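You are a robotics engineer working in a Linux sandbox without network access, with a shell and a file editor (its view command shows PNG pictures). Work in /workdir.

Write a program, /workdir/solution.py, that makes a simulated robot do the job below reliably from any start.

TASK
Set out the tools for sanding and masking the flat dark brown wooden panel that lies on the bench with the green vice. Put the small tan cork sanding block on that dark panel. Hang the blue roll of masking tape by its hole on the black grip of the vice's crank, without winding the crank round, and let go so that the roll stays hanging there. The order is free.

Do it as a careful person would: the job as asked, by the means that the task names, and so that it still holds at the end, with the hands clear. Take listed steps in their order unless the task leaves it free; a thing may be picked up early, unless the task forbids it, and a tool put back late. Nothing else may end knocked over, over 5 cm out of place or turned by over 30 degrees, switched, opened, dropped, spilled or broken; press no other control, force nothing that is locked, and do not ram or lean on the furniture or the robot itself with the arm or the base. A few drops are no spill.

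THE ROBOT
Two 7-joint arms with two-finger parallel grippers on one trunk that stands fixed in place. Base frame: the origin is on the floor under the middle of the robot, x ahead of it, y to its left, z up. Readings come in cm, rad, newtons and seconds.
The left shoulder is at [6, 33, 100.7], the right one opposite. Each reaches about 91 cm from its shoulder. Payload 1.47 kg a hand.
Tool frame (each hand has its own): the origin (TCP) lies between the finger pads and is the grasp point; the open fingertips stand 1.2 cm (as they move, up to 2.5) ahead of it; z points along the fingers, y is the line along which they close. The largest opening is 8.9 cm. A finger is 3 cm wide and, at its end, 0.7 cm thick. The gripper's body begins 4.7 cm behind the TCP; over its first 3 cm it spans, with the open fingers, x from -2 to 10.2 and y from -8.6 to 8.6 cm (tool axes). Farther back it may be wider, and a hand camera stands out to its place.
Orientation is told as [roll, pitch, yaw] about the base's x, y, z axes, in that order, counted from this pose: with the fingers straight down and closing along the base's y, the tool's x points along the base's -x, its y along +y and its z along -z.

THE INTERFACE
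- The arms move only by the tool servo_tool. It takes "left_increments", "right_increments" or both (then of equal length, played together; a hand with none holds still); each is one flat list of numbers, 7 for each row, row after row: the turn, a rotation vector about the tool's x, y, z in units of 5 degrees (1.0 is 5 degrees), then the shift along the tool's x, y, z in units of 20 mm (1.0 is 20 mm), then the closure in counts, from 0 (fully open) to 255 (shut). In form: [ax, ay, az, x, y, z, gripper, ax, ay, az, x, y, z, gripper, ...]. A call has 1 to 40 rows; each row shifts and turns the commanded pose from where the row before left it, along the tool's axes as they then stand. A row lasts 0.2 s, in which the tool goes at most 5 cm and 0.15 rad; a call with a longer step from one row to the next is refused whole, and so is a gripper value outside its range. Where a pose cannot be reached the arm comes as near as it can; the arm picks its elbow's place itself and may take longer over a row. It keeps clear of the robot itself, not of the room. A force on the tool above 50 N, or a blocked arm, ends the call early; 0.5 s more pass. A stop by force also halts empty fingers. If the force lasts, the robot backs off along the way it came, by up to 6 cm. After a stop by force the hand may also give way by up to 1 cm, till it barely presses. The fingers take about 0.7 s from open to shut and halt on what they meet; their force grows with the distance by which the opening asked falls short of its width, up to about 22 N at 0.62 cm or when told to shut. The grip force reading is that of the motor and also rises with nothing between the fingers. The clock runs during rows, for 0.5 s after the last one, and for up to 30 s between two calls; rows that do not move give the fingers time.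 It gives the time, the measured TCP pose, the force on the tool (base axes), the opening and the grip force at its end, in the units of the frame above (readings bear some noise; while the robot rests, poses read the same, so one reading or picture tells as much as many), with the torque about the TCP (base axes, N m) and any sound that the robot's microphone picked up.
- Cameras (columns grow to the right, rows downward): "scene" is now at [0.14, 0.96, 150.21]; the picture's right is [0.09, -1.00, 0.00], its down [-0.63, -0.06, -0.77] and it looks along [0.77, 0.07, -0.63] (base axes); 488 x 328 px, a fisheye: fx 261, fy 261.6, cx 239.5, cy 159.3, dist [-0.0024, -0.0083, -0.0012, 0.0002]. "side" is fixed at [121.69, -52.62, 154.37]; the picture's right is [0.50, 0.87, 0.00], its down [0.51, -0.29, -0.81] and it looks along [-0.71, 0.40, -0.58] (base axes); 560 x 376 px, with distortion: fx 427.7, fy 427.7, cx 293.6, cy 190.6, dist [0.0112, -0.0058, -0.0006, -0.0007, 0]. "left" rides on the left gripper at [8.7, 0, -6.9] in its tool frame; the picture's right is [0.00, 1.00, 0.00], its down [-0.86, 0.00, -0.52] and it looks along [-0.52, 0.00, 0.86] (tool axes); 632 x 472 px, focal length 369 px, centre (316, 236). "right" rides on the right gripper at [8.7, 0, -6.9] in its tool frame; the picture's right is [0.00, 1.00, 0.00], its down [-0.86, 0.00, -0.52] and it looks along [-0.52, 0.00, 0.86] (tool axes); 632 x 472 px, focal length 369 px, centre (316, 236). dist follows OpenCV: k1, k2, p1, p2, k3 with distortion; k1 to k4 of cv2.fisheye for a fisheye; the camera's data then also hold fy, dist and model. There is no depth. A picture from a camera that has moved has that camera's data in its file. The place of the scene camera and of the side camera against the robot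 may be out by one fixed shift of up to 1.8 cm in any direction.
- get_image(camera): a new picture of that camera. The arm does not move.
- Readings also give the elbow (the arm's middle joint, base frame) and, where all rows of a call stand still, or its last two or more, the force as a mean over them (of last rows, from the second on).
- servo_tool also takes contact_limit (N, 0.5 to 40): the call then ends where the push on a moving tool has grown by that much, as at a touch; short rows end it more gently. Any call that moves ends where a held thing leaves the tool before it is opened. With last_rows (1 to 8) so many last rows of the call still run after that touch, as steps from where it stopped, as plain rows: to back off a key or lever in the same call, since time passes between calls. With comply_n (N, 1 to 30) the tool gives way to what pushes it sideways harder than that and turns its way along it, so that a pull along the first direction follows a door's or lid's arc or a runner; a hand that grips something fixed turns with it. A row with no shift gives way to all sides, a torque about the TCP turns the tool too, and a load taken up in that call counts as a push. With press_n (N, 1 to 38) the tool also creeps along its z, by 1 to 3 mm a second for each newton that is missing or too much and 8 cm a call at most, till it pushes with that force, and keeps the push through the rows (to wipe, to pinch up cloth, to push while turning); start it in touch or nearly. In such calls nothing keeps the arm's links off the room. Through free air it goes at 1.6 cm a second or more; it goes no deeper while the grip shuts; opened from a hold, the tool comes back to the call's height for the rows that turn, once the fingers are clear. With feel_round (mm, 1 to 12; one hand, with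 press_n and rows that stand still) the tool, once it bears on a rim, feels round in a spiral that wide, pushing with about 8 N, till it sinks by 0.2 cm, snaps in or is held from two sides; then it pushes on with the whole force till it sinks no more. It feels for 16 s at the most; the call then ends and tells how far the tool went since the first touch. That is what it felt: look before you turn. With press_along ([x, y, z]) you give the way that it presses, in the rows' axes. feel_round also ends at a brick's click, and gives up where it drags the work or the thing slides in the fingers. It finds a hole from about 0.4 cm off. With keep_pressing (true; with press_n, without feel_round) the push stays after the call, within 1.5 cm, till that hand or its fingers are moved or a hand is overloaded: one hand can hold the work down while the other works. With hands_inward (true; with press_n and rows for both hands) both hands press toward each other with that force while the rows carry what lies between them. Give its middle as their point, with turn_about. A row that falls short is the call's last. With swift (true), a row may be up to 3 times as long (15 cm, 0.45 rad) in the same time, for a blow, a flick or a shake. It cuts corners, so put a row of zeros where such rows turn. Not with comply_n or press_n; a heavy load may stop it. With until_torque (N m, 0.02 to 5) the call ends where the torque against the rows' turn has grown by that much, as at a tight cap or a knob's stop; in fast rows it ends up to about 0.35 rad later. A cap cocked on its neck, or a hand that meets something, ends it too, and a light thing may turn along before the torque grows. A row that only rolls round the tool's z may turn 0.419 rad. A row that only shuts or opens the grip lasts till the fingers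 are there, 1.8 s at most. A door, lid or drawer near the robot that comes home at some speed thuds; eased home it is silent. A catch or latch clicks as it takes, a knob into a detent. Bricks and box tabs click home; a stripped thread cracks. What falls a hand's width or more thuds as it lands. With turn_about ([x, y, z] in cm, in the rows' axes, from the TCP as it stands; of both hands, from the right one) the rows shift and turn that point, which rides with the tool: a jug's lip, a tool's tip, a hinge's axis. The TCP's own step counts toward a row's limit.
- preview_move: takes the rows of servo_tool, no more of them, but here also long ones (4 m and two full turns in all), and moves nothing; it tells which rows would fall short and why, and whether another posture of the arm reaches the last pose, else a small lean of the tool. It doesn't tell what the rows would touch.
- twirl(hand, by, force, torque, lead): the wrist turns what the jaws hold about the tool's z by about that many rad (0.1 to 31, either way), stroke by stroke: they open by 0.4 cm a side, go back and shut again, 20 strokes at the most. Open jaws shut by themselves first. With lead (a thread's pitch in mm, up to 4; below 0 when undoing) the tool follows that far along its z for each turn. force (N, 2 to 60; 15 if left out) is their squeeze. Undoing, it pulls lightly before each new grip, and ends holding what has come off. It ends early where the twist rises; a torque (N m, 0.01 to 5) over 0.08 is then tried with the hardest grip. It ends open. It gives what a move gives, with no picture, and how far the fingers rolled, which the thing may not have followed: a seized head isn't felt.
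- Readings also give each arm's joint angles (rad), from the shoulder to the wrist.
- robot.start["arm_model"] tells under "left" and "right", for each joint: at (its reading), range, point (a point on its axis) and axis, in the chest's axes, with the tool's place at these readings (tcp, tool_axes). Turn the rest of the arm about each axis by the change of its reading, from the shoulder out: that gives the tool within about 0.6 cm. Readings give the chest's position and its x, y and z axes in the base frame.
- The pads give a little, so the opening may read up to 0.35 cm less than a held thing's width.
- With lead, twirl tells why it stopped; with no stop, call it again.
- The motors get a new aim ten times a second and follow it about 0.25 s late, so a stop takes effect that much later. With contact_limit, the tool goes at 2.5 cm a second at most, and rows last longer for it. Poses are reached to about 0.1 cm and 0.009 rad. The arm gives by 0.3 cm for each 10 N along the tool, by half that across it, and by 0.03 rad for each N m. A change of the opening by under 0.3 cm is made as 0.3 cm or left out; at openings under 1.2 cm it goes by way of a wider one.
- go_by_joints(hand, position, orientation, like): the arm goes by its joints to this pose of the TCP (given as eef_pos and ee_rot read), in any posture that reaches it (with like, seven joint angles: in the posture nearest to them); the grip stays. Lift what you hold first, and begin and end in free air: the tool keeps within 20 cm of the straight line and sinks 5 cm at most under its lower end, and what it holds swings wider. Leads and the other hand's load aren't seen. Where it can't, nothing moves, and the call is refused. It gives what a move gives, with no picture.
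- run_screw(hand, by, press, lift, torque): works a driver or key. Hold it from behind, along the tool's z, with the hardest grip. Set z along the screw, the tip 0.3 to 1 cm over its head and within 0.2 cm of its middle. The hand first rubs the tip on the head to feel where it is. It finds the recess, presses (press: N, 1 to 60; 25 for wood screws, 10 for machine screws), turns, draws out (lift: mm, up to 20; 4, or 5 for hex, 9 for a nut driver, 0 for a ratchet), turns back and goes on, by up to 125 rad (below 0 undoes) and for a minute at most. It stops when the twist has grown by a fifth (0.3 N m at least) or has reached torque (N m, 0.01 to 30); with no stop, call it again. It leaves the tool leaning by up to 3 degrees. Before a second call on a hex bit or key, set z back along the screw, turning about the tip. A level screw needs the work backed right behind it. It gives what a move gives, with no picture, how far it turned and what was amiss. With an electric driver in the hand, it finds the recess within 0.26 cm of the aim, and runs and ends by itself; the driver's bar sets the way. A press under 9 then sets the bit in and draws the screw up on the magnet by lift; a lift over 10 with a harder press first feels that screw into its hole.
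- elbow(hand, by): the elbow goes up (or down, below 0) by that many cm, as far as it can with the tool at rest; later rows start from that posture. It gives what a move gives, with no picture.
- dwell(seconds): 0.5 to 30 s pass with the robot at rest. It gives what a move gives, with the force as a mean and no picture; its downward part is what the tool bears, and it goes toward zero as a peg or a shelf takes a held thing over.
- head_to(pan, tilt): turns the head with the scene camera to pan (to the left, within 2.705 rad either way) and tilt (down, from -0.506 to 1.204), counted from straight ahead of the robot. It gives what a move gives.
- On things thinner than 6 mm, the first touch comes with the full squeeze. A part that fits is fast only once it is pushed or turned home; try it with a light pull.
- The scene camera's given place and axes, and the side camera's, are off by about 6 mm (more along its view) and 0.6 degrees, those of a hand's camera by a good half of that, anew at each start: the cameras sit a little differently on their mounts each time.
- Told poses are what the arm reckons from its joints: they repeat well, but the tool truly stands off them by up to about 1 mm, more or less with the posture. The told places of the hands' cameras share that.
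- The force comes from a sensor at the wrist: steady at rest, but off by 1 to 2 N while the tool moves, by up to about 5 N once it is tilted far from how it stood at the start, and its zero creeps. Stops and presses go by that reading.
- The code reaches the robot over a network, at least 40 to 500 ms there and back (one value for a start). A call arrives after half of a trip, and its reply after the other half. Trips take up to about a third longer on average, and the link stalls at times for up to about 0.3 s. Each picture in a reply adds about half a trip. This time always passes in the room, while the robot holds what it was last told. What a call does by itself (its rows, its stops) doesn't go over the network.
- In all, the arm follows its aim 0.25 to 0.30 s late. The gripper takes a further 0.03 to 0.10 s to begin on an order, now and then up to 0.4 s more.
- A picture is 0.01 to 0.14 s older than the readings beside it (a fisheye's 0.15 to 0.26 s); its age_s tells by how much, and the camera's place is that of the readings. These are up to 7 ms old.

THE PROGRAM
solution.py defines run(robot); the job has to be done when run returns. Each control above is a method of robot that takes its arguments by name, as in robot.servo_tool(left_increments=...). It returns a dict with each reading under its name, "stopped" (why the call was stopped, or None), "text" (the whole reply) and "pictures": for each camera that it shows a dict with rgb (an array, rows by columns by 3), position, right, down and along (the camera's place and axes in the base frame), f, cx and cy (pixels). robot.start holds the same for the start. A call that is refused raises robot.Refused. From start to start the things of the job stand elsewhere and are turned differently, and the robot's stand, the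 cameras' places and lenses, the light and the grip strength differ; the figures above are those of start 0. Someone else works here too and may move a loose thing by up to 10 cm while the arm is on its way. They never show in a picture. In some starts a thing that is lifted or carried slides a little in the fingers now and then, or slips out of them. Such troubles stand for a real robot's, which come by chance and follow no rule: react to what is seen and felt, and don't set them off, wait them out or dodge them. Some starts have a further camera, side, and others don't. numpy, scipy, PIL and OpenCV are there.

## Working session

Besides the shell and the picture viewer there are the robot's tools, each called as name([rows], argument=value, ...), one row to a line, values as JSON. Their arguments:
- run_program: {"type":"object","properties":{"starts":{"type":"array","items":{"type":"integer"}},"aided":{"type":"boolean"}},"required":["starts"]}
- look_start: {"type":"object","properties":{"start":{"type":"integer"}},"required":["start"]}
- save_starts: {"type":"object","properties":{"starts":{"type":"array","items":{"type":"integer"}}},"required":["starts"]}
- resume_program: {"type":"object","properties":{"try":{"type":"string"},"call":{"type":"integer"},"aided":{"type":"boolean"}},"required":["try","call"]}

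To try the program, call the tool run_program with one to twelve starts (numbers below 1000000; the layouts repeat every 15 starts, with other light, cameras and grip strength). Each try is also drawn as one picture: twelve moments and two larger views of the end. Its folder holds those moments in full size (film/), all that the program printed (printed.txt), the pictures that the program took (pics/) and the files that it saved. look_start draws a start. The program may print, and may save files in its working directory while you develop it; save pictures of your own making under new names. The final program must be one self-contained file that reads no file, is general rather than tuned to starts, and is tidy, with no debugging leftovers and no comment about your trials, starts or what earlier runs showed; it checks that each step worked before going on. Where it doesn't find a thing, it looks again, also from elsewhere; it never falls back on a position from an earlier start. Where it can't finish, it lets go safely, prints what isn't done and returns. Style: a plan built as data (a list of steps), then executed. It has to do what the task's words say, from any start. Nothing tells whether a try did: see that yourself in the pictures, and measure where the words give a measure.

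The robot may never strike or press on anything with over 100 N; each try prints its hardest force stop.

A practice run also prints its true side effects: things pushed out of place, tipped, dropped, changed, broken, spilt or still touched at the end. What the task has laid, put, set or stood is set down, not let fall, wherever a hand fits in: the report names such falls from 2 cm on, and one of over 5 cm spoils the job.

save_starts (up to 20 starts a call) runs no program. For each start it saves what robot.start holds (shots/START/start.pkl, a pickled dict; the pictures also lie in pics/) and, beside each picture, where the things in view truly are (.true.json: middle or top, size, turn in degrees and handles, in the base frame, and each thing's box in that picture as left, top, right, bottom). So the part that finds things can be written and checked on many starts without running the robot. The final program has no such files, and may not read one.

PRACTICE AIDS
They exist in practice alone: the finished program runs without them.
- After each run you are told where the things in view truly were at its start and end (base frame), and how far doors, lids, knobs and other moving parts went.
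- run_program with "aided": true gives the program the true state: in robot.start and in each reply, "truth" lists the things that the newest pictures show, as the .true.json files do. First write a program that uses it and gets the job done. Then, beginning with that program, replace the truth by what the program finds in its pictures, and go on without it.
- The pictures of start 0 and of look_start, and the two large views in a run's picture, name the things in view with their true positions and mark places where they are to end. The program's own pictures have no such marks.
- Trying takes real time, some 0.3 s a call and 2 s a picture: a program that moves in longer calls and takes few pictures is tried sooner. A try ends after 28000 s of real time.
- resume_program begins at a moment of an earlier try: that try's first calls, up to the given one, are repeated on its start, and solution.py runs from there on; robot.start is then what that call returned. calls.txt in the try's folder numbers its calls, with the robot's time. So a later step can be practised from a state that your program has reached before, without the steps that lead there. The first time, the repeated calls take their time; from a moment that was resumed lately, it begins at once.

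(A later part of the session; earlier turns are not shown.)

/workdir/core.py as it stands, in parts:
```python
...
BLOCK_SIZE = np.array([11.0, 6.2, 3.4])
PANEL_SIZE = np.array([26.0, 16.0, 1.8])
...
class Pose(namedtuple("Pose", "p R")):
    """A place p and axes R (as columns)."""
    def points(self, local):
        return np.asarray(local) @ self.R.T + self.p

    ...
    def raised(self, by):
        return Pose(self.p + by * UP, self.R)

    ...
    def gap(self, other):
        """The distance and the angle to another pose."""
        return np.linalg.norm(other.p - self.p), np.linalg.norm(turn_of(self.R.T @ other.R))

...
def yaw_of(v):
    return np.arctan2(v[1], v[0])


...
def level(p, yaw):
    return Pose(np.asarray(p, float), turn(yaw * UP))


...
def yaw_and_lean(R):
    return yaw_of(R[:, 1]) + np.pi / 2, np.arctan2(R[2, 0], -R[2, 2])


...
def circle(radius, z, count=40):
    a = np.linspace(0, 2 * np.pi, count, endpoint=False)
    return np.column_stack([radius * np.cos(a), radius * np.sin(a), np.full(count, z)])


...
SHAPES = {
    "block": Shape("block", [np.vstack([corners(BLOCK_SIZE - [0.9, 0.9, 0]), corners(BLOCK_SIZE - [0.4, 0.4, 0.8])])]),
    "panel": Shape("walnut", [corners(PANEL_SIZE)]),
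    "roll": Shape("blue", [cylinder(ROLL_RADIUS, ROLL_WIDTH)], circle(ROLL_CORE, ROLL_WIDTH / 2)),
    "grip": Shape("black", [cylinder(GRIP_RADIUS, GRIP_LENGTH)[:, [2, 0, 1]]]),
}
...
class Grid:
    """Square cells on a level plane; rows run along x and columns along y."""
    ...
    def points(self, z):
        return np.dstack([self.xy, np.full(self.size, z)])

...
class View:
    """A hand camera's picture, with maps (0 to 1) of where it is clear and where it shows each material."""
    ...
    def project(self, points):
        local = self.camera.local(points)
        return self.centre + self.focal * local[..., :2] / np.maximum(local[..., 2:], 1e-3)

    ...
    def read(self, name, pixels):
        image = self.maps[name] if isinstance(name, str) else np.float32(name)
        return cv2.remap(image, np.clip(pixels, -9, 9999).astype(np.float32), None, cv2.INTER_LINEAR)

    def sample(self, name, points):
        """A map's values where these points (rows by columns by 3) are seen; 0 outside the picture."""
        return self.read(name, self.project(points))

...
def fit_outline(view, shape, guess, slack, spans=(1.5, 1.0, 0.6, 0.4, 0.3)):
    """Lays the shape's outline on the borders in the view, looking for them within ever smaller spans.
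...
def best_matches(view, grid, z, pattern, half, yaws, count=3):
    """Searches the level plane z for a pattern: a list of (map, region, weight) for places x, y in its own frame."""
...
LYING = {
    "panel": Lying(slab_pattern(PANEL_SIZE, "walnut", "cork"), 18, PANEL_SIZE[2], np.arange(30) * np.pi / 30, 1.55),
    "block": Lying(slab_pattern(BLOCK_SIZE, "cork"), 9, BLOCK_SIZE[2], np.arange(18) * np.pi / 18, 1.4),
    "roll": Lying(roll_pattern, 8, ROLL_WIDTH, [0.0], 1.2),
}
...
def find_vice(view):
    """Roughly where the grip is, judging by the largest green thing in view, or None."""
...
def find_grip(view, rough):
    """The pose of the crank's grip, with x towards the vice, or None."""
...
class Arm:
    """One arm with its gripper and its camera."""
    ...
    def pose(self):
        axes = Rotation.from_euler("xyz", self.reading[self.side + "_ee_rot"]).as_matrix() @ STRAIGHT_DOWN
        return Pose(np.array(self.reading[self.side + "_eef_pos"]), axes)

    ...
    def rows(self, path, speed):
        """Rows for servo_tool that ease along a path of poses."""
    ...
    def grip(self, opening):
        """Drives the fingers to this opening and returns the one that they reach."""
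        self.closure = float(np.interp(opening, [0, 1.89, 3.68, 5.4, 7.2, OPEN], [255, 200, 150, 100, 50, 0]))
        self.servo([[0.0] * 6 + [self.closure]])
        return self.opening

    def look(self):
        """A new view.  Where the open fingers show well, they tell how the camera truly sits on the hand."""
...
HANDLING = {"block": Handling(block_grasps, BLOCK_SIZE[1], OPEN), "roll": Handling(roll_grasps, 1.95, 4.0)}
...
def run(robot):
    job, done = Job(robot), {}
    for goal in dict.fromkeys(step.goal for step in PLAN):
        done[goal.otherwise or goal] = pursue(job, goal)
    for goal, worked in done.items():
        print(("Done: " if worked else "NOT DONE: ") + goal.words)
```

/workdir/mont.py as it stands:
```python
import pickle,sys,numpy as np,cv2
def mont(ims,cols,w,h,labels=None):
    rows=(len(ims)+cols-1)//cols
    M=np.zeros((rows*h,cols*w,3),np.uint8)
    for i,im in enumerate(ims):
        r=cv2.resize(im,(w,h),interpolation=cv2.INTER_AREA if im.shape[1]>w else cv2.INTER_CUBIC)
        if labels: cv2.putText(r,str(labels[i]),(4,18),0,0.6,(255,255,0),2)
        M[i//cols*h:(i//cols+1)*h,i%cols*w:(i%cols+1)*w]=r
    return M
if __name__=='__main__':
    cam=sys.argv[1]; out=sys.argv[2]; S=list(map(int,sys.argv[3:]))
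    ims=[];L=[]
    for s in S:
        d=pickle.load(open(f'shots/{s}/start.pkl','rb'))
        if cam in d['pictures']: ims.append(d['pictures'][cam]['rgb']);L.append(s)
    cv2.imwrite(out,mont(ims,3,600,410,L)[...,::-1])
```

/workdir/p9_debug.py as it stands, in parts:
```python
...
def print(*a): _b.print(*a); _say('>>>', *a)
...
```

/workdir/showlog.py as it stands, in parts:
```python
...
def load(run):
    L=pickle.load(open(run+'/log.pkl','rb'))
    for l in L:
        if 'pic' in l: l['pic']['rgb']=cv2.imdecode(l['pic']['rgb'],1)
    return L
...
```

View /workdir/v/a.png

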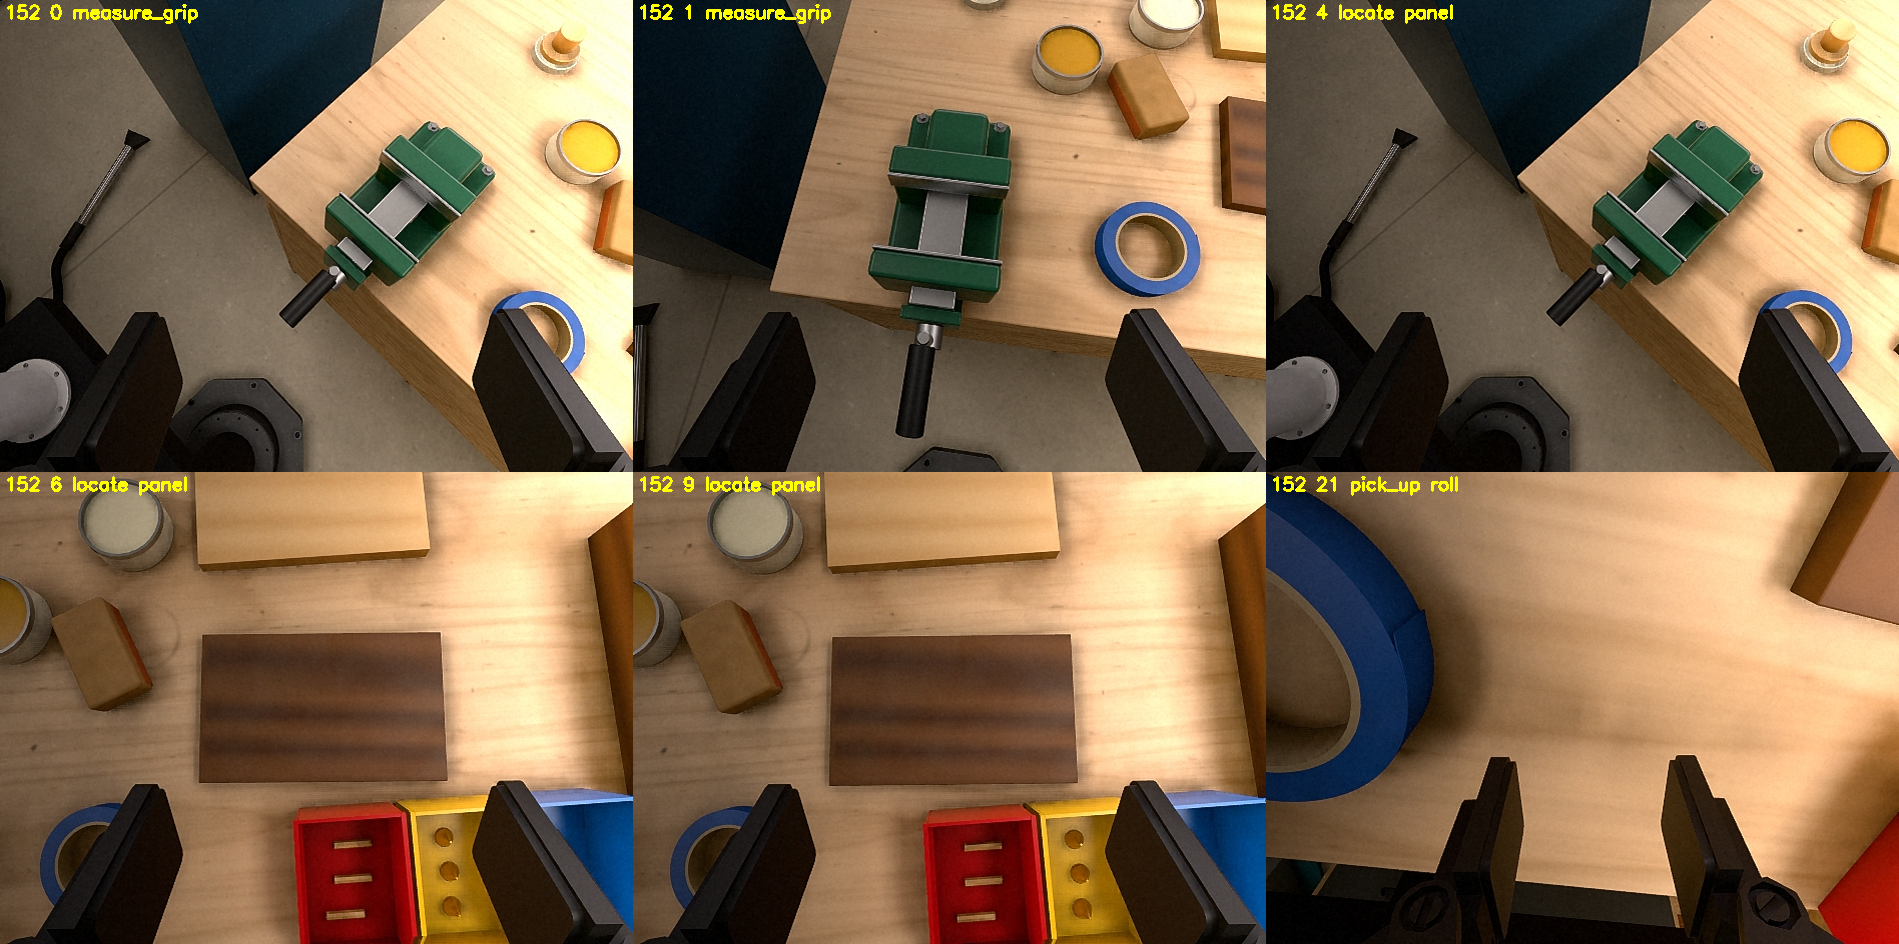

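```bash
cd /workdir && ls runs | wc -l && ls runs/*/log.pkl | wc -l && nproc && free -g | head -2 && cat > evcol.py <<'E'
import sys,glob,numpy as np,cv2,pickle
from core import *
from showlog import load
from multiprocessing import Pool
cv2.setNumThreads(1)
def med(v,rgb,P):
    px=v.project(P); ok=(px[:,0]>0)&(px[:,0]<631)&(px[:,1]>0)&(px[:,1]<290)
    if ok.mean()>.5: return np.median(rgb[px[ok,1].astype(int),px[ok,0].astype(int)],0)
def one(run):
    out=[];ref=None
    for i,l in enumerate(load(run)):
        if 'pic' not in l: continue
        try: v=View(l['pic'])
        except Trouble: continue
        if ref is None: ref=v.bench_colour
        if not any(t in l['tag'] for t in('locate','measure_grip','check_on')): continue
        rgb=cv2.GaussianBlur(l['pic']['rgb'].astype(np.float32),(0,0),1.0)
        d=dict(run=run,i=i,ref=ref,own=v.bench_colour,tag=l['tag'])
        for n,tn,S in(('panel','walnut top panel',PANEL_SIZE),('block','cork sanding block',BLOCK_SIZE)):
            t=l['truth'].get(tn)
            if not t: continue
            T=level(t['centre'],np.radians(t['yaw']))
            d[n]=med(v,rgb,T.points([[x,y,S[2]/2] for x in np.linspace(-.4,.4,12)*S[0] for y in np.linspace(-.35,.35,8)*S[1]]))
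            if t['centre'][2]<90.5:
                ring=[[x,y,-S[2]/2] for x in np.arange(-20,21,.7) for y in np.arange(-15,16,.7) if 2<max(abs(x)-S[0]/2,abs(y)-S[1]/2)<3.5]
                d[n+'_ring']=med(v,rgb,T.points(ring))
        out.append(d)
    return out
if __name__=='__main__':
    runs=sorted(r[:-8] for r in glob.glob('runs/*/log.pkl'))
    with Pool() as p: R=p.map(one,runs)
    pickle.dump(R,open('v/col.pkl','wb'))
    np.set_printoptions(precision=0,suppress=True,linewidth=220)
    for r in R:
        if not r: continue
        g=[d['own'][1] for d in r]; pr=[d['panel_ring'][1] for d in r if d.get('panel_ring') is not None]
        ref=r[0]['ref']
        print(r[0]['run'][5:],ref,'rg %.2f gb %.2f'%(np.log(ref[0]/ref[1]),np.log(ref[1]/ref[2])),'own G %d-%d'%(min(g),max(g)),'ring',(int(min(pr)),int(max(pr))) if pr else None)
E
python evcol.py
```

```text
69
66
2
               total        used        free      shared  buff/cache   available
Mem:               3           0           3           0           0           3
008_start2 [251. 205. 156.] rg 0.20 gb 0.28 own G 168-205 ring (172, 198)
009_start0 [212. 175. 133.] rg 0.19 gb 0.27 own G 159-177 ring (155, 176)
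009_start1 [200. 159. 116.] rg 0.23 gb 0.31 own G 144-172 ring (134, 153)
009_start10 [229. 188. 144.] rg 0.20 gb 0.27 own G 158-187 ring (158, 164)
009_start3 [230. 189. 143.] rg 0.19 gb 0.28 own G 149-189 ring (124, 146)
009_start4 [213. 175. 132.] rg 0.20 gb 0.28 own G 159-208 ring (157, 179)
009_start5 [224. 188. 141.] rg 0.18 gb 0.29 own G 145-187 ring (132, 153)
010_start11 [229. 191. 150.] rg 0.18 gb 0.25 own G 145-191 ring (129, 153)
010_start12 [224. 184. 141.] rg 0.20 gb 0.26 own G 148-183 ring (148, 164)
010_start13 [233. 194. 154.] rg 0.18 gb 0.23 own G 157-194 ring (143, 173)
010_start14 [204. 168. 128.] rg 0.19 gb 0.28 own G 145-169 ring (144, 151)
010_start6 [227. 183. 138.] rg 0.21 gb 0.29 own G 136-183 ring (133, 159)
010_start7 [221. 183. 139.] rg 0.19 gb 0.28 own G 151-183 ring (119, 150)
010_start8 [224. 186. 145.] rg 0.18 gb 0.25 own G 160-186 ring (153, 179)
010_start9 [189. 166. 129.] rg 0.13 gb 0.26 own G 150-167 ring (151, 158)
011_start15 [254. 226. 173.] rg 0.12 gb 0.26 own G 185-225 ring (173, 204)
011_start16 [186. 156. 120.] rg 0.17 gb 0.27 own G 138-158 ring (136, 151)
011_start19 [226. 192. 146.] rg 0.17 gb 0.27 own G 171-198 ring (171, 198)
011_start22 [231. 188. 144.] rg 0.21 gb 0.27 own G 152-188 ring (121, 165)
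011_start23 [205. 166. 128.] rg 0.21 gb 0.26 own G 144-166 ring (141, 150)
011_start25 [228. 188. 140.] rg 0.19 gb 0.29 own G 143-188 ring (137, 164)
011_start28 [211. 178. 134.] rg 0.17 gb 0.29 own G 156-178 ring (147, 165)
011_start29 [185. 159. 120.] rg 0.15 gb 0.29 own G 158-181 ring (162, 169)
013_start105 [208. 170. 131.] rg 0.20 gb 0.26 own G 152-170 ring (140, 168)
013_start106 [216. 175. 131.] rg 0.21 gb 0.29 own G 135-175 ring (133, 149)
013_start109 [216. 192. 154.] rg 0.12 gb 0.22 own G 176-198 ring (178, 197)
013_start112 [251. 213. 168.] rg 0.16 gb 0.24 own G 170-213 ring (122, 158)
013_start113 [201. 164. 123.] rg 0.20 gb 0.29 own G 125-164 ring (122, 147)
013_start115 [231. 195. 153.] rg 0.17 gb 0.24 own G 161-195 ring (153, 188)
013_start118 [208. 182. 141.] rg 0.13 gb 0.26 own G 154-182 ring (148, 161)
013_start119 [211. 173. 130.] rg 0.20 gb 0.28 own G 141-172 ring (147, 163)
014_start109 [234. 208. 167.] rg 0.12 gb 0.22 own G 170-208 ring (171, 193)
014_start112 [243. 206. 162.] rg 0.17 gb 0.24 own G 168-205 ring (139, 155)
014_start113 [215. 176. 132.] rg 0.20 gb 0.29 own G 132-176 ring (129, 139)
014_start120 [217. 180. 136.] rg 0.19 gb 0.28 own G 161-183 ring (151, 182)
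014_start127 [229. 189. 142.] rg 0.19 gb 0.28 own G 161-189 ring (131, 140)
014_start128 [246. 200. 147.] rg 0.20 gb 0.31 own G 154-200 ring (154, 165)
014_start130 [214. 181. 138.] rg 0.17 gb 0.27 own G 157-181 ring (163, 175)
014_start134 [214. 172. 129.] rg 0.22 gb 0.29 own G 151-173 ring (150, 160)
016_start128 [246. 200. 147.] rg 0.21 gb 0.31 own G 159-200 ring (156, 163)
016_start135 [235. 203. 161.] rg 0.15 gb 0.23 own G 164-202 ring (164, 178)
016_start139 [186. 153. 117.] rg 0.19 gb 0.27 own G 153-186 ring (153, 161)
016_start142 [217. 179. 136.] rg 0.19 gb 0.27 own G 145-179 ring (122, 137)
016_start143 [212. 184. 142.] rg 0.14 gb 0.26 own G 152-184 ring (148, 159)
016_start149 [224. 182. 136.] rg 0.21 gb 0.29 own G 145-182 ring (153, 171)
017_start151 [252. 212. 164.] rg 0.17 gb 0.26 own G 182-211 ring (172, 194)
017_start152 [254. 214. 161.] rg 0.17 gb 0.28 own G 170-215 ring (122, 199)
017_start153 [244. 198. 155.] rg 0.21 gb 0.25 own G 157-198 ring (128, 158)
017_start155 [219. 183. 142.] rg 0.18 gb 0.25 own G 156-182 ring (143, 155)
017_start156 [209. 174. 133.] rg 0.18 gb 0.27 own G 142-174 ring (134, 154)
017_start159 [196. 146. 105.] rg 0.29 gb 0.32 own G 125-145 ring (113, 133)
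017_start160 [237. 203. 160.] rg 0.15 gb 0.24 own G 172-202 ring (170, 184)
017_start161 [201. 173. 134.] rg 0.15 gb 0.26 own G 150-173 ring (140, 174)
017_start162 [239. 201. 155.] rg 0.17 gb 0.26 own G 157-200 ring (159, 186)
017_start163 [212. 172. 125.] rg 0.21 gb 0.31 own G 144-171 ring (149, 159)
```

```bash
cd /workdir && cat > evcol2.py <<'E'
import pickle,numpy as np
import cv2
R=pickle.load(open('v/col.pkl','rb'))
def t(c,o=4): l=np.log(np.array(c)+o); return np.array([l[1],l[0]-l[1],l[1]-l[2]])
im=np.full((1000,1900,3),255,np.uint8)
def plot(k,x,y,xr,yr,col):
    ox,oy=(k%3)*630,(k//3)*500
    cv2.circle(im,(int(ox+20+590*(x-xr[0])/(xr[1]-xr[0])),int(oy+480-460*(y-yr[0])/(yr[1]-yr[0]))),2,col,-1)
def axes(k,name,xr,yr,xs,ys):
    ox,oy=(k%3)*630,(k//3)*500
    cv2.putText(im,name,(ox+60,oy+20),0,.6,(0,0,0),1)
    for x in xs:
        u=int(ox+20+590*(x-xr[0])/(xr[1]-xr[0])); cv2.line(im,(u,oy+25),(u,oy+480),(220,220,220)); cv2.putText(im,'%g'%round(x,2),(u-10,oy+495),0,.4,(0,0,0))
    for y in ys:
        u=int(oy+480-460*(y-yr[0])/(yr[1]-yr[0])); cv2.line(im,(ox+20,u),(ox+610,u),(220,220,220)); cv2.putText(im,'%g'%round(y,2),(ox,u),0,.4,(0,0,0))
A=[('red vs G abs',(20,240),(-.15,.4),range(20,240,20),np.arange(-.1,.4,.05)),('yellow vs G abs',(20,240),(-.15,.5),range(20,240,20),np.arange(-.1,.5,.05)),('tan60 vs G',(20,240),(-.15,.25),range(20,240,20),np.arange(-.15,.25,.05)),
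('red60 vs G',(20,240),(-.15,.25),range(20,240,20),np.arange(-.15,.25,.05)),('yellow-red vs light to ring',(-1.6,.2),(-.3,.3),np.arange(-1.6,.2,.2),np.arange(-.3,.3,.05)),('light to ring vs light to ref',(-2,.2),(-1.6,.2),np.arange(-2,.2,.2),np.arange(-1.6,.2,.2))]
for k,a in enumerate(A): axes(k,*a)
for r in R:
    if not r: continue
    good=[d['own'] for d in r if d['own'][0]<235]
    if not good: continue
    ref=np.median(good,0)
    for d in r:
        for n,col in(('own',(0,0,0)),('panel',(0,0,200)),('block',(0,160,0)),('panel_ring',(200,100,0)),('block_ring',(200,200,0))):
            c=d.get(n)
            if c is None: continue
            x=t(c)-t(ref); y=t(c,60)-t(ref,60)
            plot(0,c[1],x[1],*A[0][1:3],col); plot(1,c[1],x[2],*A[1][1:3],col); plot(2,c[1],y[2],*A[2][1:3],col); plot(3,c[1],y[1],*A[3][1:3],col)
            if d.get(n+'_ring') is not None:
                z=t(c)-t(d[n+'_ring']); plot(4,z[0],z[2]-z[1],*A[4][1:3],col); plot(5,(t(c)-t(d['ref']))[0],z[0],*A[5][1:3],col)
cv2.imwrite('v/a.png',im)
E
python evcol2.py
```

```text
(no output)
```

View /workdir/v/a.png

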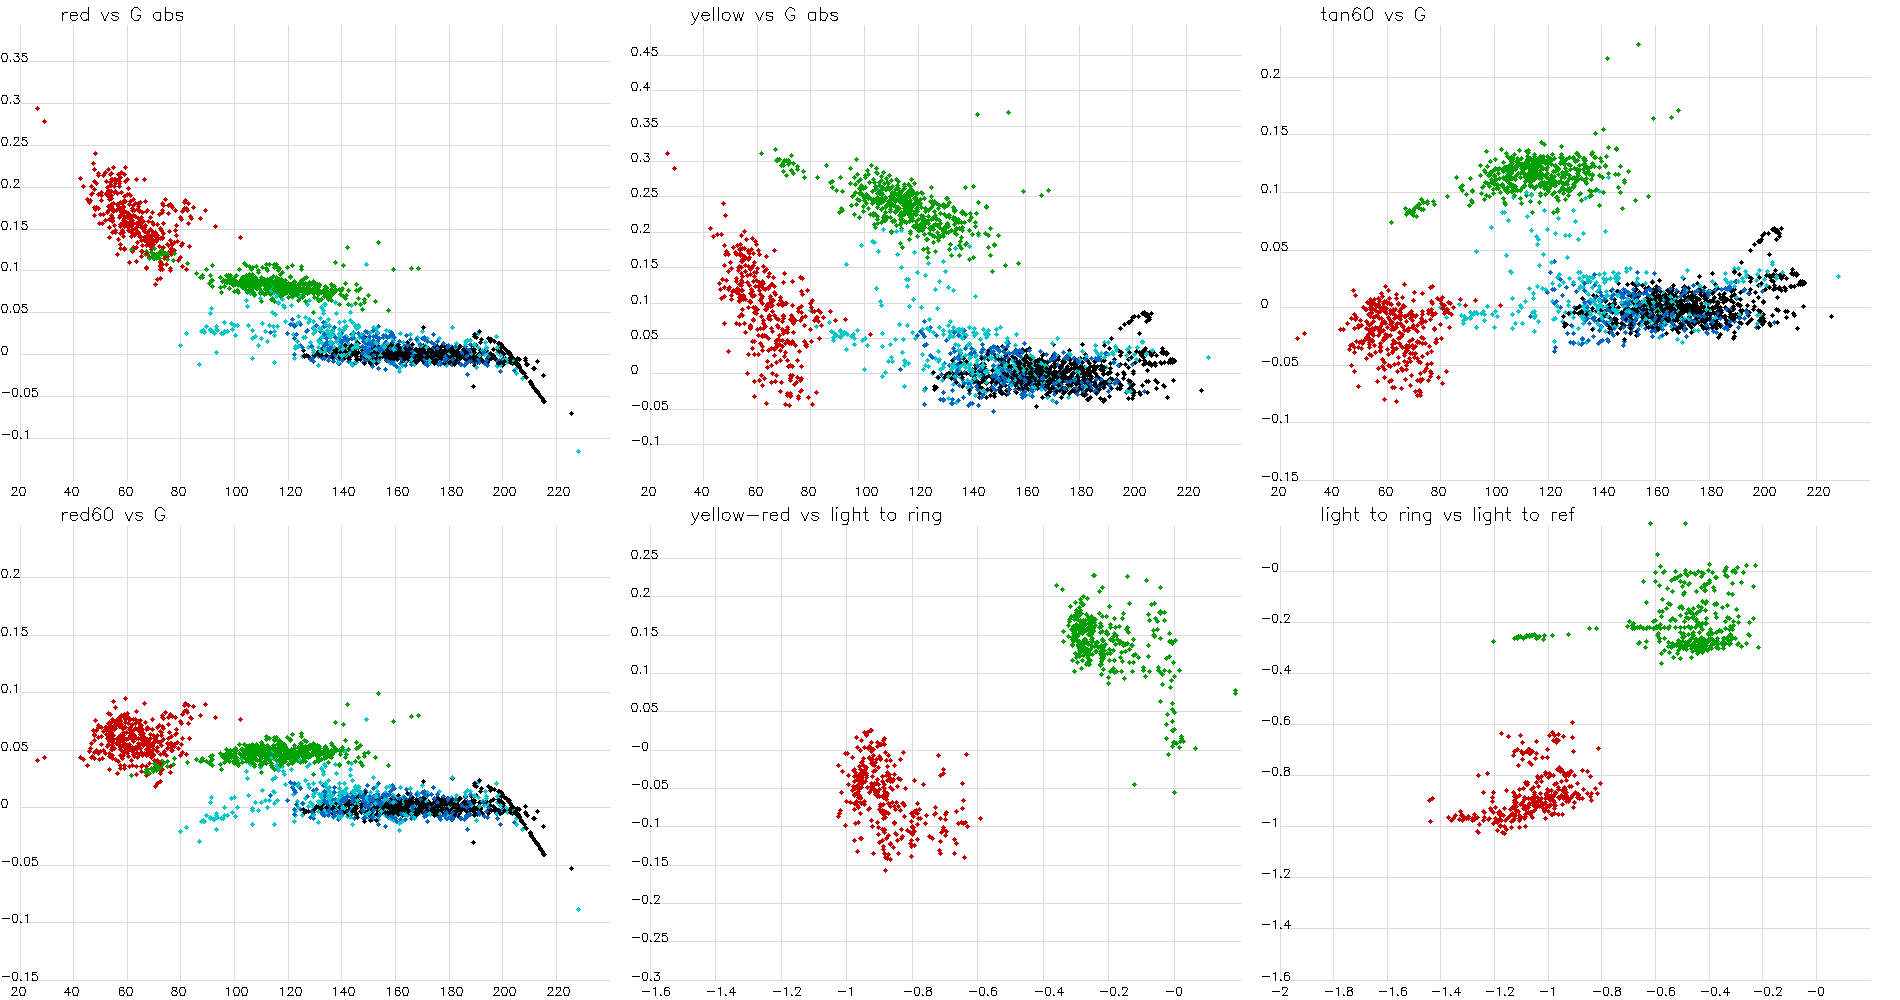

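```bash
cd /workdir && cat evhold.py; cat evmap.py | head -40; python - <<'E'
import pickle,glob
from showlog import load
for r in ('008_start2','009_start0','011_start15','013_start105','017_start163'):
    L=load('runs/'+r); print(r,[(l['tag'],bool(l.get('reading'))) for l in L][:30])
print(L[5]['truth'].keys()); print(L[1]['truth'].get('bench vice crank'))
E
```

```text
import sys,glob,re,numpy as np
from evlog import *
from gather import true_pose
for run in sorted(glob.glob('runs/0*_start*')):
    if int(run[5:8])<int(sys.argv[1]) or not glob.glob(run+'/log.pkl'): continue
    out=[]
    for i,l,a,v in views(run,('pick_up block','lay_on')):
        t=l['truth'].get(TN['block'])
        if not t or abs(a.opening-6.15)>.35 or t['tilt']>2: continue
        P=true_pose('block',t); h=a.pose
        if (h.R.T@P.R)[0,0]<0: P=P.times(level([0,0,0],np.pi))
        hold=h.inverse().times(P)
        for d in([0,0,0],[0,0,1.5],[1.5,0,0]):
            f=fit_outline(v,SHAPES['block'],Pose(P.p+P.R@d,P.R),[1.5,0.2,0.8,0,0.15,0],(2.5,1.5,1.0,0.6,0.4,0.3))
            e=P.inverse().times(f.pose)
            out.append('%4.1f %4.1f %5.2f %.2f;'%(e.p[0],e.p[2],turn_of(e.R)[1],f.support))
        out.append('|')
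    print(run[5:].ljust(12),*out[:8])
import sys,numpy as np,cv2,core
from core import *
from evlog import views,R
from showlog import load,map_image
from mont import mont
ims=[];tags=[]
for run in sys.argv[1:]:
    L=load(run); m=BenchMap(); k=next(i for i,l in enumerate(L) if l['tag']=='map'); 
    T={n:Pose(*v) for n,v in L[k]['things'].items()}
    for i,l,a,v in views(run):
        if i>k: break
        if abs(yaw_and_lean(a.pose.R)[1]-0.875)>0.03 and a.pose.p[2]>116: m.add(v,T if 'locate' in l['tag'] else {n:p for n,p in T.items() if n!='grip'})
    e=dict(L[k]); e['heights']=np.where(m.wider(m.heights>7.6,4.0),m.heights,np.minimum(m.heights,7.6)); ims.append(map_image(e)); tags.append(run[5:])
cv2.imwrite('v/a.png',mont(ims,4,475,355,tags)[...,::-1])
008_start2 [('0 measure_grip ', False), ('1 measure_grip ', False), ('2 measure_grip ', False), ('3 measure_grip ', False), ('4 measure_grip ', False), ('5 locate panel', False), ('6 locate block', False), ('map', False), ('8 pick_up block', False), ('9 pick_up block', False), ('10 pick_up block', False), ('11 lay_on_panel ', False), ('12 check_on_panel ', False), ('13 locate roll', False), ('map', False), ('15 pick_up roll', False), ('16 pick_up roll', False), ('17 pick_up roll', False), ('18 hang_on_grip ', False), ('19 hang_on_grip ', False), ('20 hang_on_grip ', False), ('21 locate roll', False), ('map', False), ('23 pick_up roll', False), ('24 pick_up roll', False), ('25 pick_up roll', False), ('26 hang_on_grip ', False), ('27 hang_on_grip ', False), ('28 check_hanging ', False)]
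009_start0 [('0 measure_grip ', False), ('1 measure_grip ', False), ('2 measure_grip ', False), ('3 locate panel', False), ('4 locate panel', False), ('5 locate panel', False), ('6 locate block', False), ('map', False), ('8 pick_up block', False), ('9 pick_up block', False), ('10 pick_up block', False), ('11 lay_on_panel ', False), ('12 check_on_panel ', False), ('13 locate roll', False), ('map', False), ('15 pick_up roll', False), ('16 pick_up roll', False), ('17 pick_up roll', False), ('18 carry_to_grip ', False), ('19 hang_on_grip ', False), ('20 check_hanging ', False)]
011_start15 [('0 measure_grip ', True), ('1 measure_grip ', True), ('2 measure_grip ', True), ('3 locate panel', True), ('4 locate panel', True), ('5 locate panel', True), ('6 locate block', True), ('map', False), ('8 pick_up block', True), ('9 pick_up block', True), ('10 locate panel', True), ('11 locate block', True), ('map', False), ('13 pick_up block', True), ('14 pick_up block', True), ('15 pick_up block', True), ('16 lay_on_panel ', True), ('17 check_on_panel ', True), ('18 locate roll', True), ('map', False), ('20 pick_up roll', True), ('21 pick_up roll', True), ('22 pick_up roll', True), ('23 carry_to_grip ', True), ('24 hang_on_grip ', True), ('25 check_hanging ', True), ('26 check_on_panel ', True)]
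013_start105 [('0 measure_grip ', True), ('1 measure_grip ', True), ('2 measure_grip ', True), ('3 locate panel', True), ('4 locate panel', True), ('5 locate panel', True), ('6 locate block', True), ('map', False), ('8 pick_up block', True), ('9 pick_up block', True), ('10 pick_up block', True), ('11 lay_on_panel ', True), ('12 check_on_panel ', True), ('13 locate roll', True), ('map', False), ('15 pick_up roll', True), ('16 pick_up roll', True), ('17 pick_up roll', True), ('18 carry_to_grip ', True), ('19 hang_on_grip ', True), ('20 check_hanging ', True), ('21 check_on_panel ', True)]
017_start163 [('0 measure_grip ', True), ('1 measure_grip ', True), ('2 measure_grip ', True), ('3 locate panel', True), ('4 locate panel', True), ('5 locate panel', True), ('6 locate block', True), ('map', False), ('8 pick_up block', True), ('9 pick_up block', True), ('10 pick_up block', True), ('11 locate panel', True), ('12 locate block', True), ('map', False), ('14 pick_up block', True), ('15 pick_up block', True), ('16 pick_up block', True), ('17 locate panel', True), ('18 locate block', True), ('map', False), ('20 pick_up block', True), ('21 pick_up block', True), ('22 pick_up block', True), ('23 lay_on_panel ', True), ('24 check_on_panel ', True), ('25 locate roll', True), ('map', False), ('27 pick_up roll', True), ('28 pick_up roll', True), ('29 pick_up roll', True)]
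dict_keys(['cork sanding block', 'walnut top panel', 'masking tape', 'parts bin', 'brass spike', 'wooden dowel', 'rubber foot', 'birch glue panel'])
{'name': 'bench vice crank', 'centre': [49.9, 15.0, 97.3], 'handles': [[47.5, 15.0, 100.0]], 'moves': 'turns', 'axis': [1.0, 0.0, 0.0], 'pivot': [52.0, 15.0, 93.2], 'now': 0.0, 'shut_open': [0.0, 2400.0]}
```

```bash
cd /workdir && cp core.py core_a.py && cat gather.py | head -30 && cat > evall.py <<'E'
"""usage: evall.py module gain [first_run]"""
import sys,glob,pickle,importlib,numpy as np,cv2
from multiprocessing import Pool
from showlog import load
cv2.setNumThreads(1)
C=importlib.import_module(sys.argv[1]); MODE=sys.argv[2]; FIRST=int(sys.argv[3]) if len(sys.argv)>3 else 11
TN={'block':'cork sanding block','panel':'walnut top panel','roll':'masking tape'}
START=pickle.load(open('shots/0/start.pkl','rb'))
class R:
    start=START
    def get_image(s,camera): return {'pictures':{camera:s.pic}}
def alter(rgb,i,rng):
    if MODE=='0': return rgb
    g=float(MODE[1:]) 
    if MODE[0]=='g': G=g
    if MODE[0]=='f': G=g if i==0 else 1/g**.5
    if MODE[0]=='s':
        a=rng.uniform(0,6.3); y,x=np.mgrid[:rgb.shape[0],:rgb.shape[1]]
        G=(g**np.tanh(((x-316)*np.cos(a)+(y-200)*np.sin(a))/200))[...,None]
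    return np.uint8(np.clip((rgb+12.)*G-12,0,255))
def one(run):
    r=R(); arms={s:C.Arm(r,s) for s in('left','right')}; rows=[]; rng=np.random.default_rng(1); grip=None
    L=load(run)
    for l in L:
        t=l.get('truth',{}).get('bench vice crank')
        if t: grip=C.level(t['handles'][0],C.yaw_of(t['axis']))
    for i,l in enumerate(L):
        if 'pic' not in l: continue
        a=arms[l['side']]; a.reading=l['reading']; r.pic=dict(l['pic'],rgb=alter(l['pic']['rgb'],i,rng)); v=a.look(); key=(run[5:],i)
        survey=any(t in l['tag'] for t in('locate','check_on','choose')) or i==0
        if 'measure_grip' in l['tag'] and i in(1,2):
            g=C.find_grip(v,C.level(grip.p+[2,2,0],grip.yaw+.2))
            rows.append(('grip',key,None if g is None else g.gap(grip)[0]))
        if i==0:
            g=C.find_vice(v); rows.append(('vice',key,None if g is None else g.gap(grip)[0]/10))
        for name,(pattern,half,height,yaws,merit) in C.LYING.items():
            t=l['truth'].get(TN[name]); P=C.level(t['centre'],np.radians(t['yaw'])) if t else None
            flat=t and t['tilt']%180<3
            if survey:
                c=P.p if t else np.array([999,999,0.]); well=False
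                if flat and c[2]<92:
                    pts=P.points(C.SHAPES[name].hulls[0]); vis=v.sample('clear',pts[None])>.9
                    well=vis.mean()>.85 and np.linalg.norm(c[:2]-v.camera.p[:2])<.75*(v.camera.p[2]-88)
                floor=88+(1.8 if name=='block' and abs(c[2]-91.5)<.3 else 0)
                ax=v.camera.R[:,2]; near=v.camera.p+ax*(88-v.camera.p[2])/ax[2]; good,bad=(0,0,9),(0,0,9)
                for score,top in C.best_matches(v,C.Grid(near,45+half,0.6),floor+height,pattern,half,yaws):
                    if score>0.3:
                        f=C.fit_outline(v,C.SHAPES[name],top.raised(-height/2),[2,2,0,0,0,0.2*(len(yaws)>1)])
                        d=np.linalg.norm(f.pose.p[:2]-c[:2])
                        if f.seen<=.45: continue
                        e=(score+f.support,f.support,d)
                        if d<1.5: good=max(good,e)
                        elif d>6 and f.support>.55: bad=max(bad,e)
                if well: rows.append(('find '+name,key,good))
                if bad[0]: rows.append(('false '+name,key,bad))
            elif flat and (name in l['tag'] or (name=='block' and 'lay_on' in l['tag'])) and a.pose.p[2]<106:
                if abs(a.opening-C.HANDLING[name].width)<.35:
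                    h=a.pose
                    if name=='roll': P=C.level(P.p,C.yaw_and_lean(h.R)[0])
                    f=C.fit_outline(v,C.SHAPES[name],C.Pose(P.p+P.R@[.7,0,.5],P.R),[1.5,0.2,0.8,0,0.15,0],(2.5,1.5,1.0,0.6,0.4,0.3))
                    rows.append(('hold '+name,key,(f.support,f.seen,np.linalg.norm(f.pose.p-P.p))))
                elif np.linalg.norm(a.pose.p[:2]-P.p[:2])<6 and t['centre'][2]<90:
                    f=C.fit_outline(v,C.SHAPES[name],C.level(P.p+[.3,.3,0],P.yaw+.03),[2,2,0,0,0,.2*(name=='block')])
                    rows.append(('close '+name,key,(f.support,f.seen,np.linalg.norm(f.pose.p-P.p))))
    return rows
if __name__=='__main__':
    runs=[r[:-8] for r in sorted(glob.glob('runs/*/log.pkl')) if int(r[5:8])>=FIRST]
    runs=[r for r in runs if any(l.get('truth') for l in pickle.load(open(r+'/log.pkl','rb')))]
    with Pool(2) as p: rows=sum(p.map(one,runs,1),[])
    pickle.dump(rows,open(f'v/all_{sys.argv[1]}_{MODE}.pkl','wb'))
    def ks(k): return f'{k[0]}:{k[1]}'
    print('=====',sys.argv[1:])
    for kind in sorted({r[0] for r in rows}):
        S=[r for r in rows if r[0]==kind]
        if kind in('grip','vice'):
            d=[r[2] for r in S if r[2] is not None]; print(kind,len(S),'missed',[ks(r[1]) for r in S if r[2] is None][:6],'err %.2f max %.2f'%(np.median(d),max(d))); continue
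        A=np.array([r[2] for r in S]); o=np.argsort(A[:,0]*(-1 if 'false' in kind else 1))
        extra=''
        if 'find' in kind: m=C.LYING[kind[5:]].merit; extra='fail %d'%np.sum((A[:,0]<m)|(A[:,1]<.55))
        if 'false' in kind: m=C.LYING[kind[6:]].merit; extra='pass %d'%np.sum(A[:,0]>m)
        else: extra+=' p2/10/50 %s err50/98 %s'%(np.percentile(A[:,0],[2,10,50]).round(2),np.percentile(A[A[:,2]<9,2],[50,98]).round(2))
        print(kind,len(S),extra,' '.join('%s=%.2f'%(ks(S[j][1]),A[j,0]) for j in o[:4]))
E
time python evall.py core_a 0
```

```text
import sys,glob,pickle,numpy as np,cv2
from evlog import *
def true_pose(name,t,arm=None):
    yaw=np.radians(t['yaw'])
    return level(t['centre'],yaw+(np.pi/2 if name=='block' else 0))
def tone_of(rgb):
    log=np.log(cv2.GaussianBlur(rgb.astype(np.float32),(0,0),1.0)+4)
    return np.dstack([log[...,1],log[...,0]-log[...,1],log[...,1]-log[...,2]])
if __name__=='__main__':
  D={}; rng=np.random.default_rng(0)
  for run in sorted(glob.glob('runs/0*_start*')):
    if not glob.glob(run+'/log.pkl') or int(run[5:8])<8: continue
    d=D[run[5:]]={'block':[],'bench':[],'panel':[],'tone':None}
    for i,l,a,v in views(run):
        T=l['truth']; tb=T.get(TN['block']); tp=T.get(TN['panel'])
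        if not tb or tb['tilt']>3: continue
        pb=true_pose('block',tb)
        if v.camera.local(pb.p)[2]<5: continue
        tone=tone_of(l['pic']['rgb'])-v.bench_tone; d['tone']=v.bench_tone
        s=369/np.linalg.norm(pb.p-v.camera.p); g=int(0.5*s)+2
        m=v.covered_by(SHAPES['block'].hulls,pb,0); clear=v.maps['clear']>.5
        inner=cv2.erode(np.uint8(m),np.ones((2*g+1,)*2))>0
        ring=v.covered_by(SHAPES['block'].hulls,pb,int(3.5*s))&~v.covered_by(SHAPES['block'].hulls,pb,g)&clear
        pm=np.zeros(v.size,bool); pin=pm
        if tp:
            pp=true_pose('panel',tp)
            if v.camera.local(pp.points(corners(PANEL_SIZE)))[:,2].min()>1:
                pm=v.covered_by(SHAPES['panel'].hulls,pp,g); pin=(cv2.erode(np.uint8(pm),np.ones((4*g+1,)*2))>0)&~v.covered_by(SHAPES['block'].hulls,pb,g)&clear
            else: continue
        for k,mask in(('block',inner&clear),('bench',ring&~pm),('panel',pin)):multiprocessing.pool.RemoteTraceback: 
"""
Traceback (most recent call last):
  File "/workdir/evall.py", line 57, in one
    if abs(a.opening-C.HANDLING[name].width)<.35:
                     ~~~~~~~~~~^^^^^^
KeyError: 'panel'
"""

The above exception was the direct cause of the following exception:

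Traceback (most recent call last):
  File "/workdir/evall.py", line 69, in <module>
    with Pool(2) as p: rows=sum(p.map(one,runs,1),[])
                                ~~~~~^^^^^^^^^^^^
KeyError: 'panel'

real	1m19.565s
user	2m29.793s
sys	0m0.782s
```

```bash
cd /workdir && python - <<'E'
s=open('evall.py').read()
s=s.replace("P=C.level(t['centre'],np.radians(t['yaw'])) if t","P=C.level(t['centre'],np.radians(t['yaw']+90*(name=='block'))) if t")
s=s.replace("elif flat and (name in l['tag']","elif flat and name!='panel' and (name in l['tag']")
open('evall.py','w').write(s)
E
time python evall.py core_a 0; python evall.py core_a s1.3;  python evall.py core_a f1.3
```

```text
===== ['core_a', '0']
close block 105  p2/10/50 [0.96 0.99 1.  ] err50/98 [0.08 0.3 ] 016_start139:10=0.92 011_start15:13=0.96 016_start139:9=0.96 011_start15:8=0.97
close roll 95  p2/10/50 [0.95 0.98 1.  ] err50/98 [0.1  0.23] 013_start112:42=0.94 014_start127:27=0.95 011_start22:15=0.95 016_start142:15=0.95
false block 6 pass 0 017_start163:25=1.33 017_start163:3=1.32 016_start149:4=1.22 013_start112:37=1.20
false panel 26 pass 0 011_start19:5=1.44 013_start112:5=1.38 013_start112:34=1.37 013_start112:52=1.37
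find block 317 fail 23 p2/10/50 [0.   1.75 1.95] err50/98 [0.18 0.54] 017_start152:79=0.00 017_start152:82=0.00 017_start152:88=0.00 017_start152:85=0.00
find panel 236 fail 32 p2/10/50 [1.02 1.27 1.94] err50/98 [0.19 0.54] 017_start152:49=0.79 017_start152:79=0.96 017_start152:82=0.97 017_start152:88=0.98
find roll 125 fail 0 p2/10/50 [1.67 1.76 1.9 ] err50/98 [0.21 0.6 ] 011_start22:3=1.61 017_start153:0=1.65 014_start120:3=1.67 011_start15:4=1.68
grip 80 missed ['017_start152:1'] err 0.55 max 1.66
hold block 82  p2/10/50 [0.88 0.91 1.  ] err50/98 [0.19 0.33] 011_start29:11=0.86 016_start139:11=0.88 013_start109:56=0.88 013_start109:17=0.88
hold roll 45  p2/10/50 [1. 1. 1.] err50/98 [0.23 0.33] 011_start15:22=1.00 011_start16:23=1.00 011_start19:29=1.00 011_start19:35=1.00
vice 40 missed [] err 0.96 max 1.17
===== ['core_a', 's1.3']
close block 105  p2/10/50 [0.39 0.53 0.9 ] err50/98 [0.11 0.86] 011_start25:10=0.36 017_start163:21=0.39 017_start163:14=0.39 011_start15:8=0.43
close roll 95  p2/10/50 [0.95 0.97 1.  ] err50/98 [0.1  0.23] 013_start112:42=0.94 014_start127:27=0.94 011_start22:15=0.95 016_start142:15=0.95
false block 15 pass 0 013_start118:0=1.35 017_start161:0=1.26 013_start112:55=1.26 017_start161:3=1.25
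false panel 21 pass 0 011_start19:5=1.40 013_start112:5=1.38 013_start112:34=1.37 013_start119:19=1.32
find block 317 fail 114 p2/10/50 [0.   0.   1.62] err50/98 [0.21 0.59] 011_start15:4=0.00 011_start16:5=0.00 011_start16:18=0.00 017_start163:18=0.00
find panel 237 fail 53 p2/10/50 [1.15 1.34 1.79] err50/98 [0.2  0.57] 017_start152:51=0.99 017_start152:82=1.04 017_start152:67=1.14 017_start152:42=1.14
find roll 127 fail 0 p2/10/50 [1.58 1.68 1.88] err50/98 [0.2 0.6] 017_start153:0=1.50 011_start15:0=1.51 011_start15:3=1.54 013_start105:3=1.61
grip 80 missed [] err 0.58 max 2.26
hold block 82  p2/10/50 [0.43 0.66 0.92] err50/98 [0.19 1.23] 017_start163:16=0.08 013_start105:10=0.41 017_start163:23=0.45 017_start163:22=0.47
hold roll 45  p2/10/50 [1. 1. 1.] err50/98 [0.23 0.32] 011_start15:22=1.00 011_start16:23=1.00 011_start19:29=1.00 011_start19:35=1.00
vice 40 missed [] err 0.95 max 1.17
===== ['core_a', 'f1.3']
close block 105  p2/10/50 [0.33 0.62 0.93] err50/98 [0.11 0.32] 017_start159:13=0.00 011_start15:13=0.32 017_start159:14=0.33 017_start156:9=0.35
close roll 95  p2/10/50 [0.95 0.97 1.  ] err50/98 [0.1  0.25] 014_start127:27=0.93 013_start112:42=0.94 011_start22:15=0.95 016_start142:15=0.95
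false block 21 pass 1 017_start155:13=1.50 017_start163:0=1.38 013_start118:0=1.34 017_start161:0=1.27
false panel 18 pass 0 013_start109:34=1.42 014_start109:10=1.41 013_start109:10=1.41 011_start19:5=1.37
find block 318 fail 185 p2/10/50 [0.   0.   1.23] err50/98 [0.2  0.52] 011_start15:4=0.00 011_start15:6=0.00 011_start15:11=0.00 017_start163:24=0.00
find panel 238 fail 175 p2/10/50 [0.   0.   1.16] err50/98 [0.21 1.03] 011_start28:3=0.00 011_start28:12=0.00 011_start28:11=0.00 011_start28:10=0.00
find roll 127 fail 0 p2/10/50 [1.51 1.68 1.88] err50/98 [0.22 0.65] 017_start153:0=1.48 011_start15:3=1.50 011_start15:0=1.51 017_start152:14=1.52
grip 80 missed ['011_start23:1', '013_start105:1', '013_start106:1', '013_start113:1', '016_start143:1', '017_start152:2'] err 0.47 max 15.27
hold block 82  p2/10/50 [0.07 0.54 0.89] err50/98 [0.19 0.46] 011_start16:10=0.00 011_start23:10=0.04 011_start28:8=0.09 017_start156:11=0.20
hold roll 45  p2/10/50 [1. 1. 1.] err50/98 [0.24 0.34] 011_start15:22=1.00 011_start16:23=1.00 011_start19:29=1.00 011_start19:35=1.00
vice 40 missed [] err 0.97 max 1.17
real	1m48.515s
user	3m29.568s
sys	0m1.224s
```

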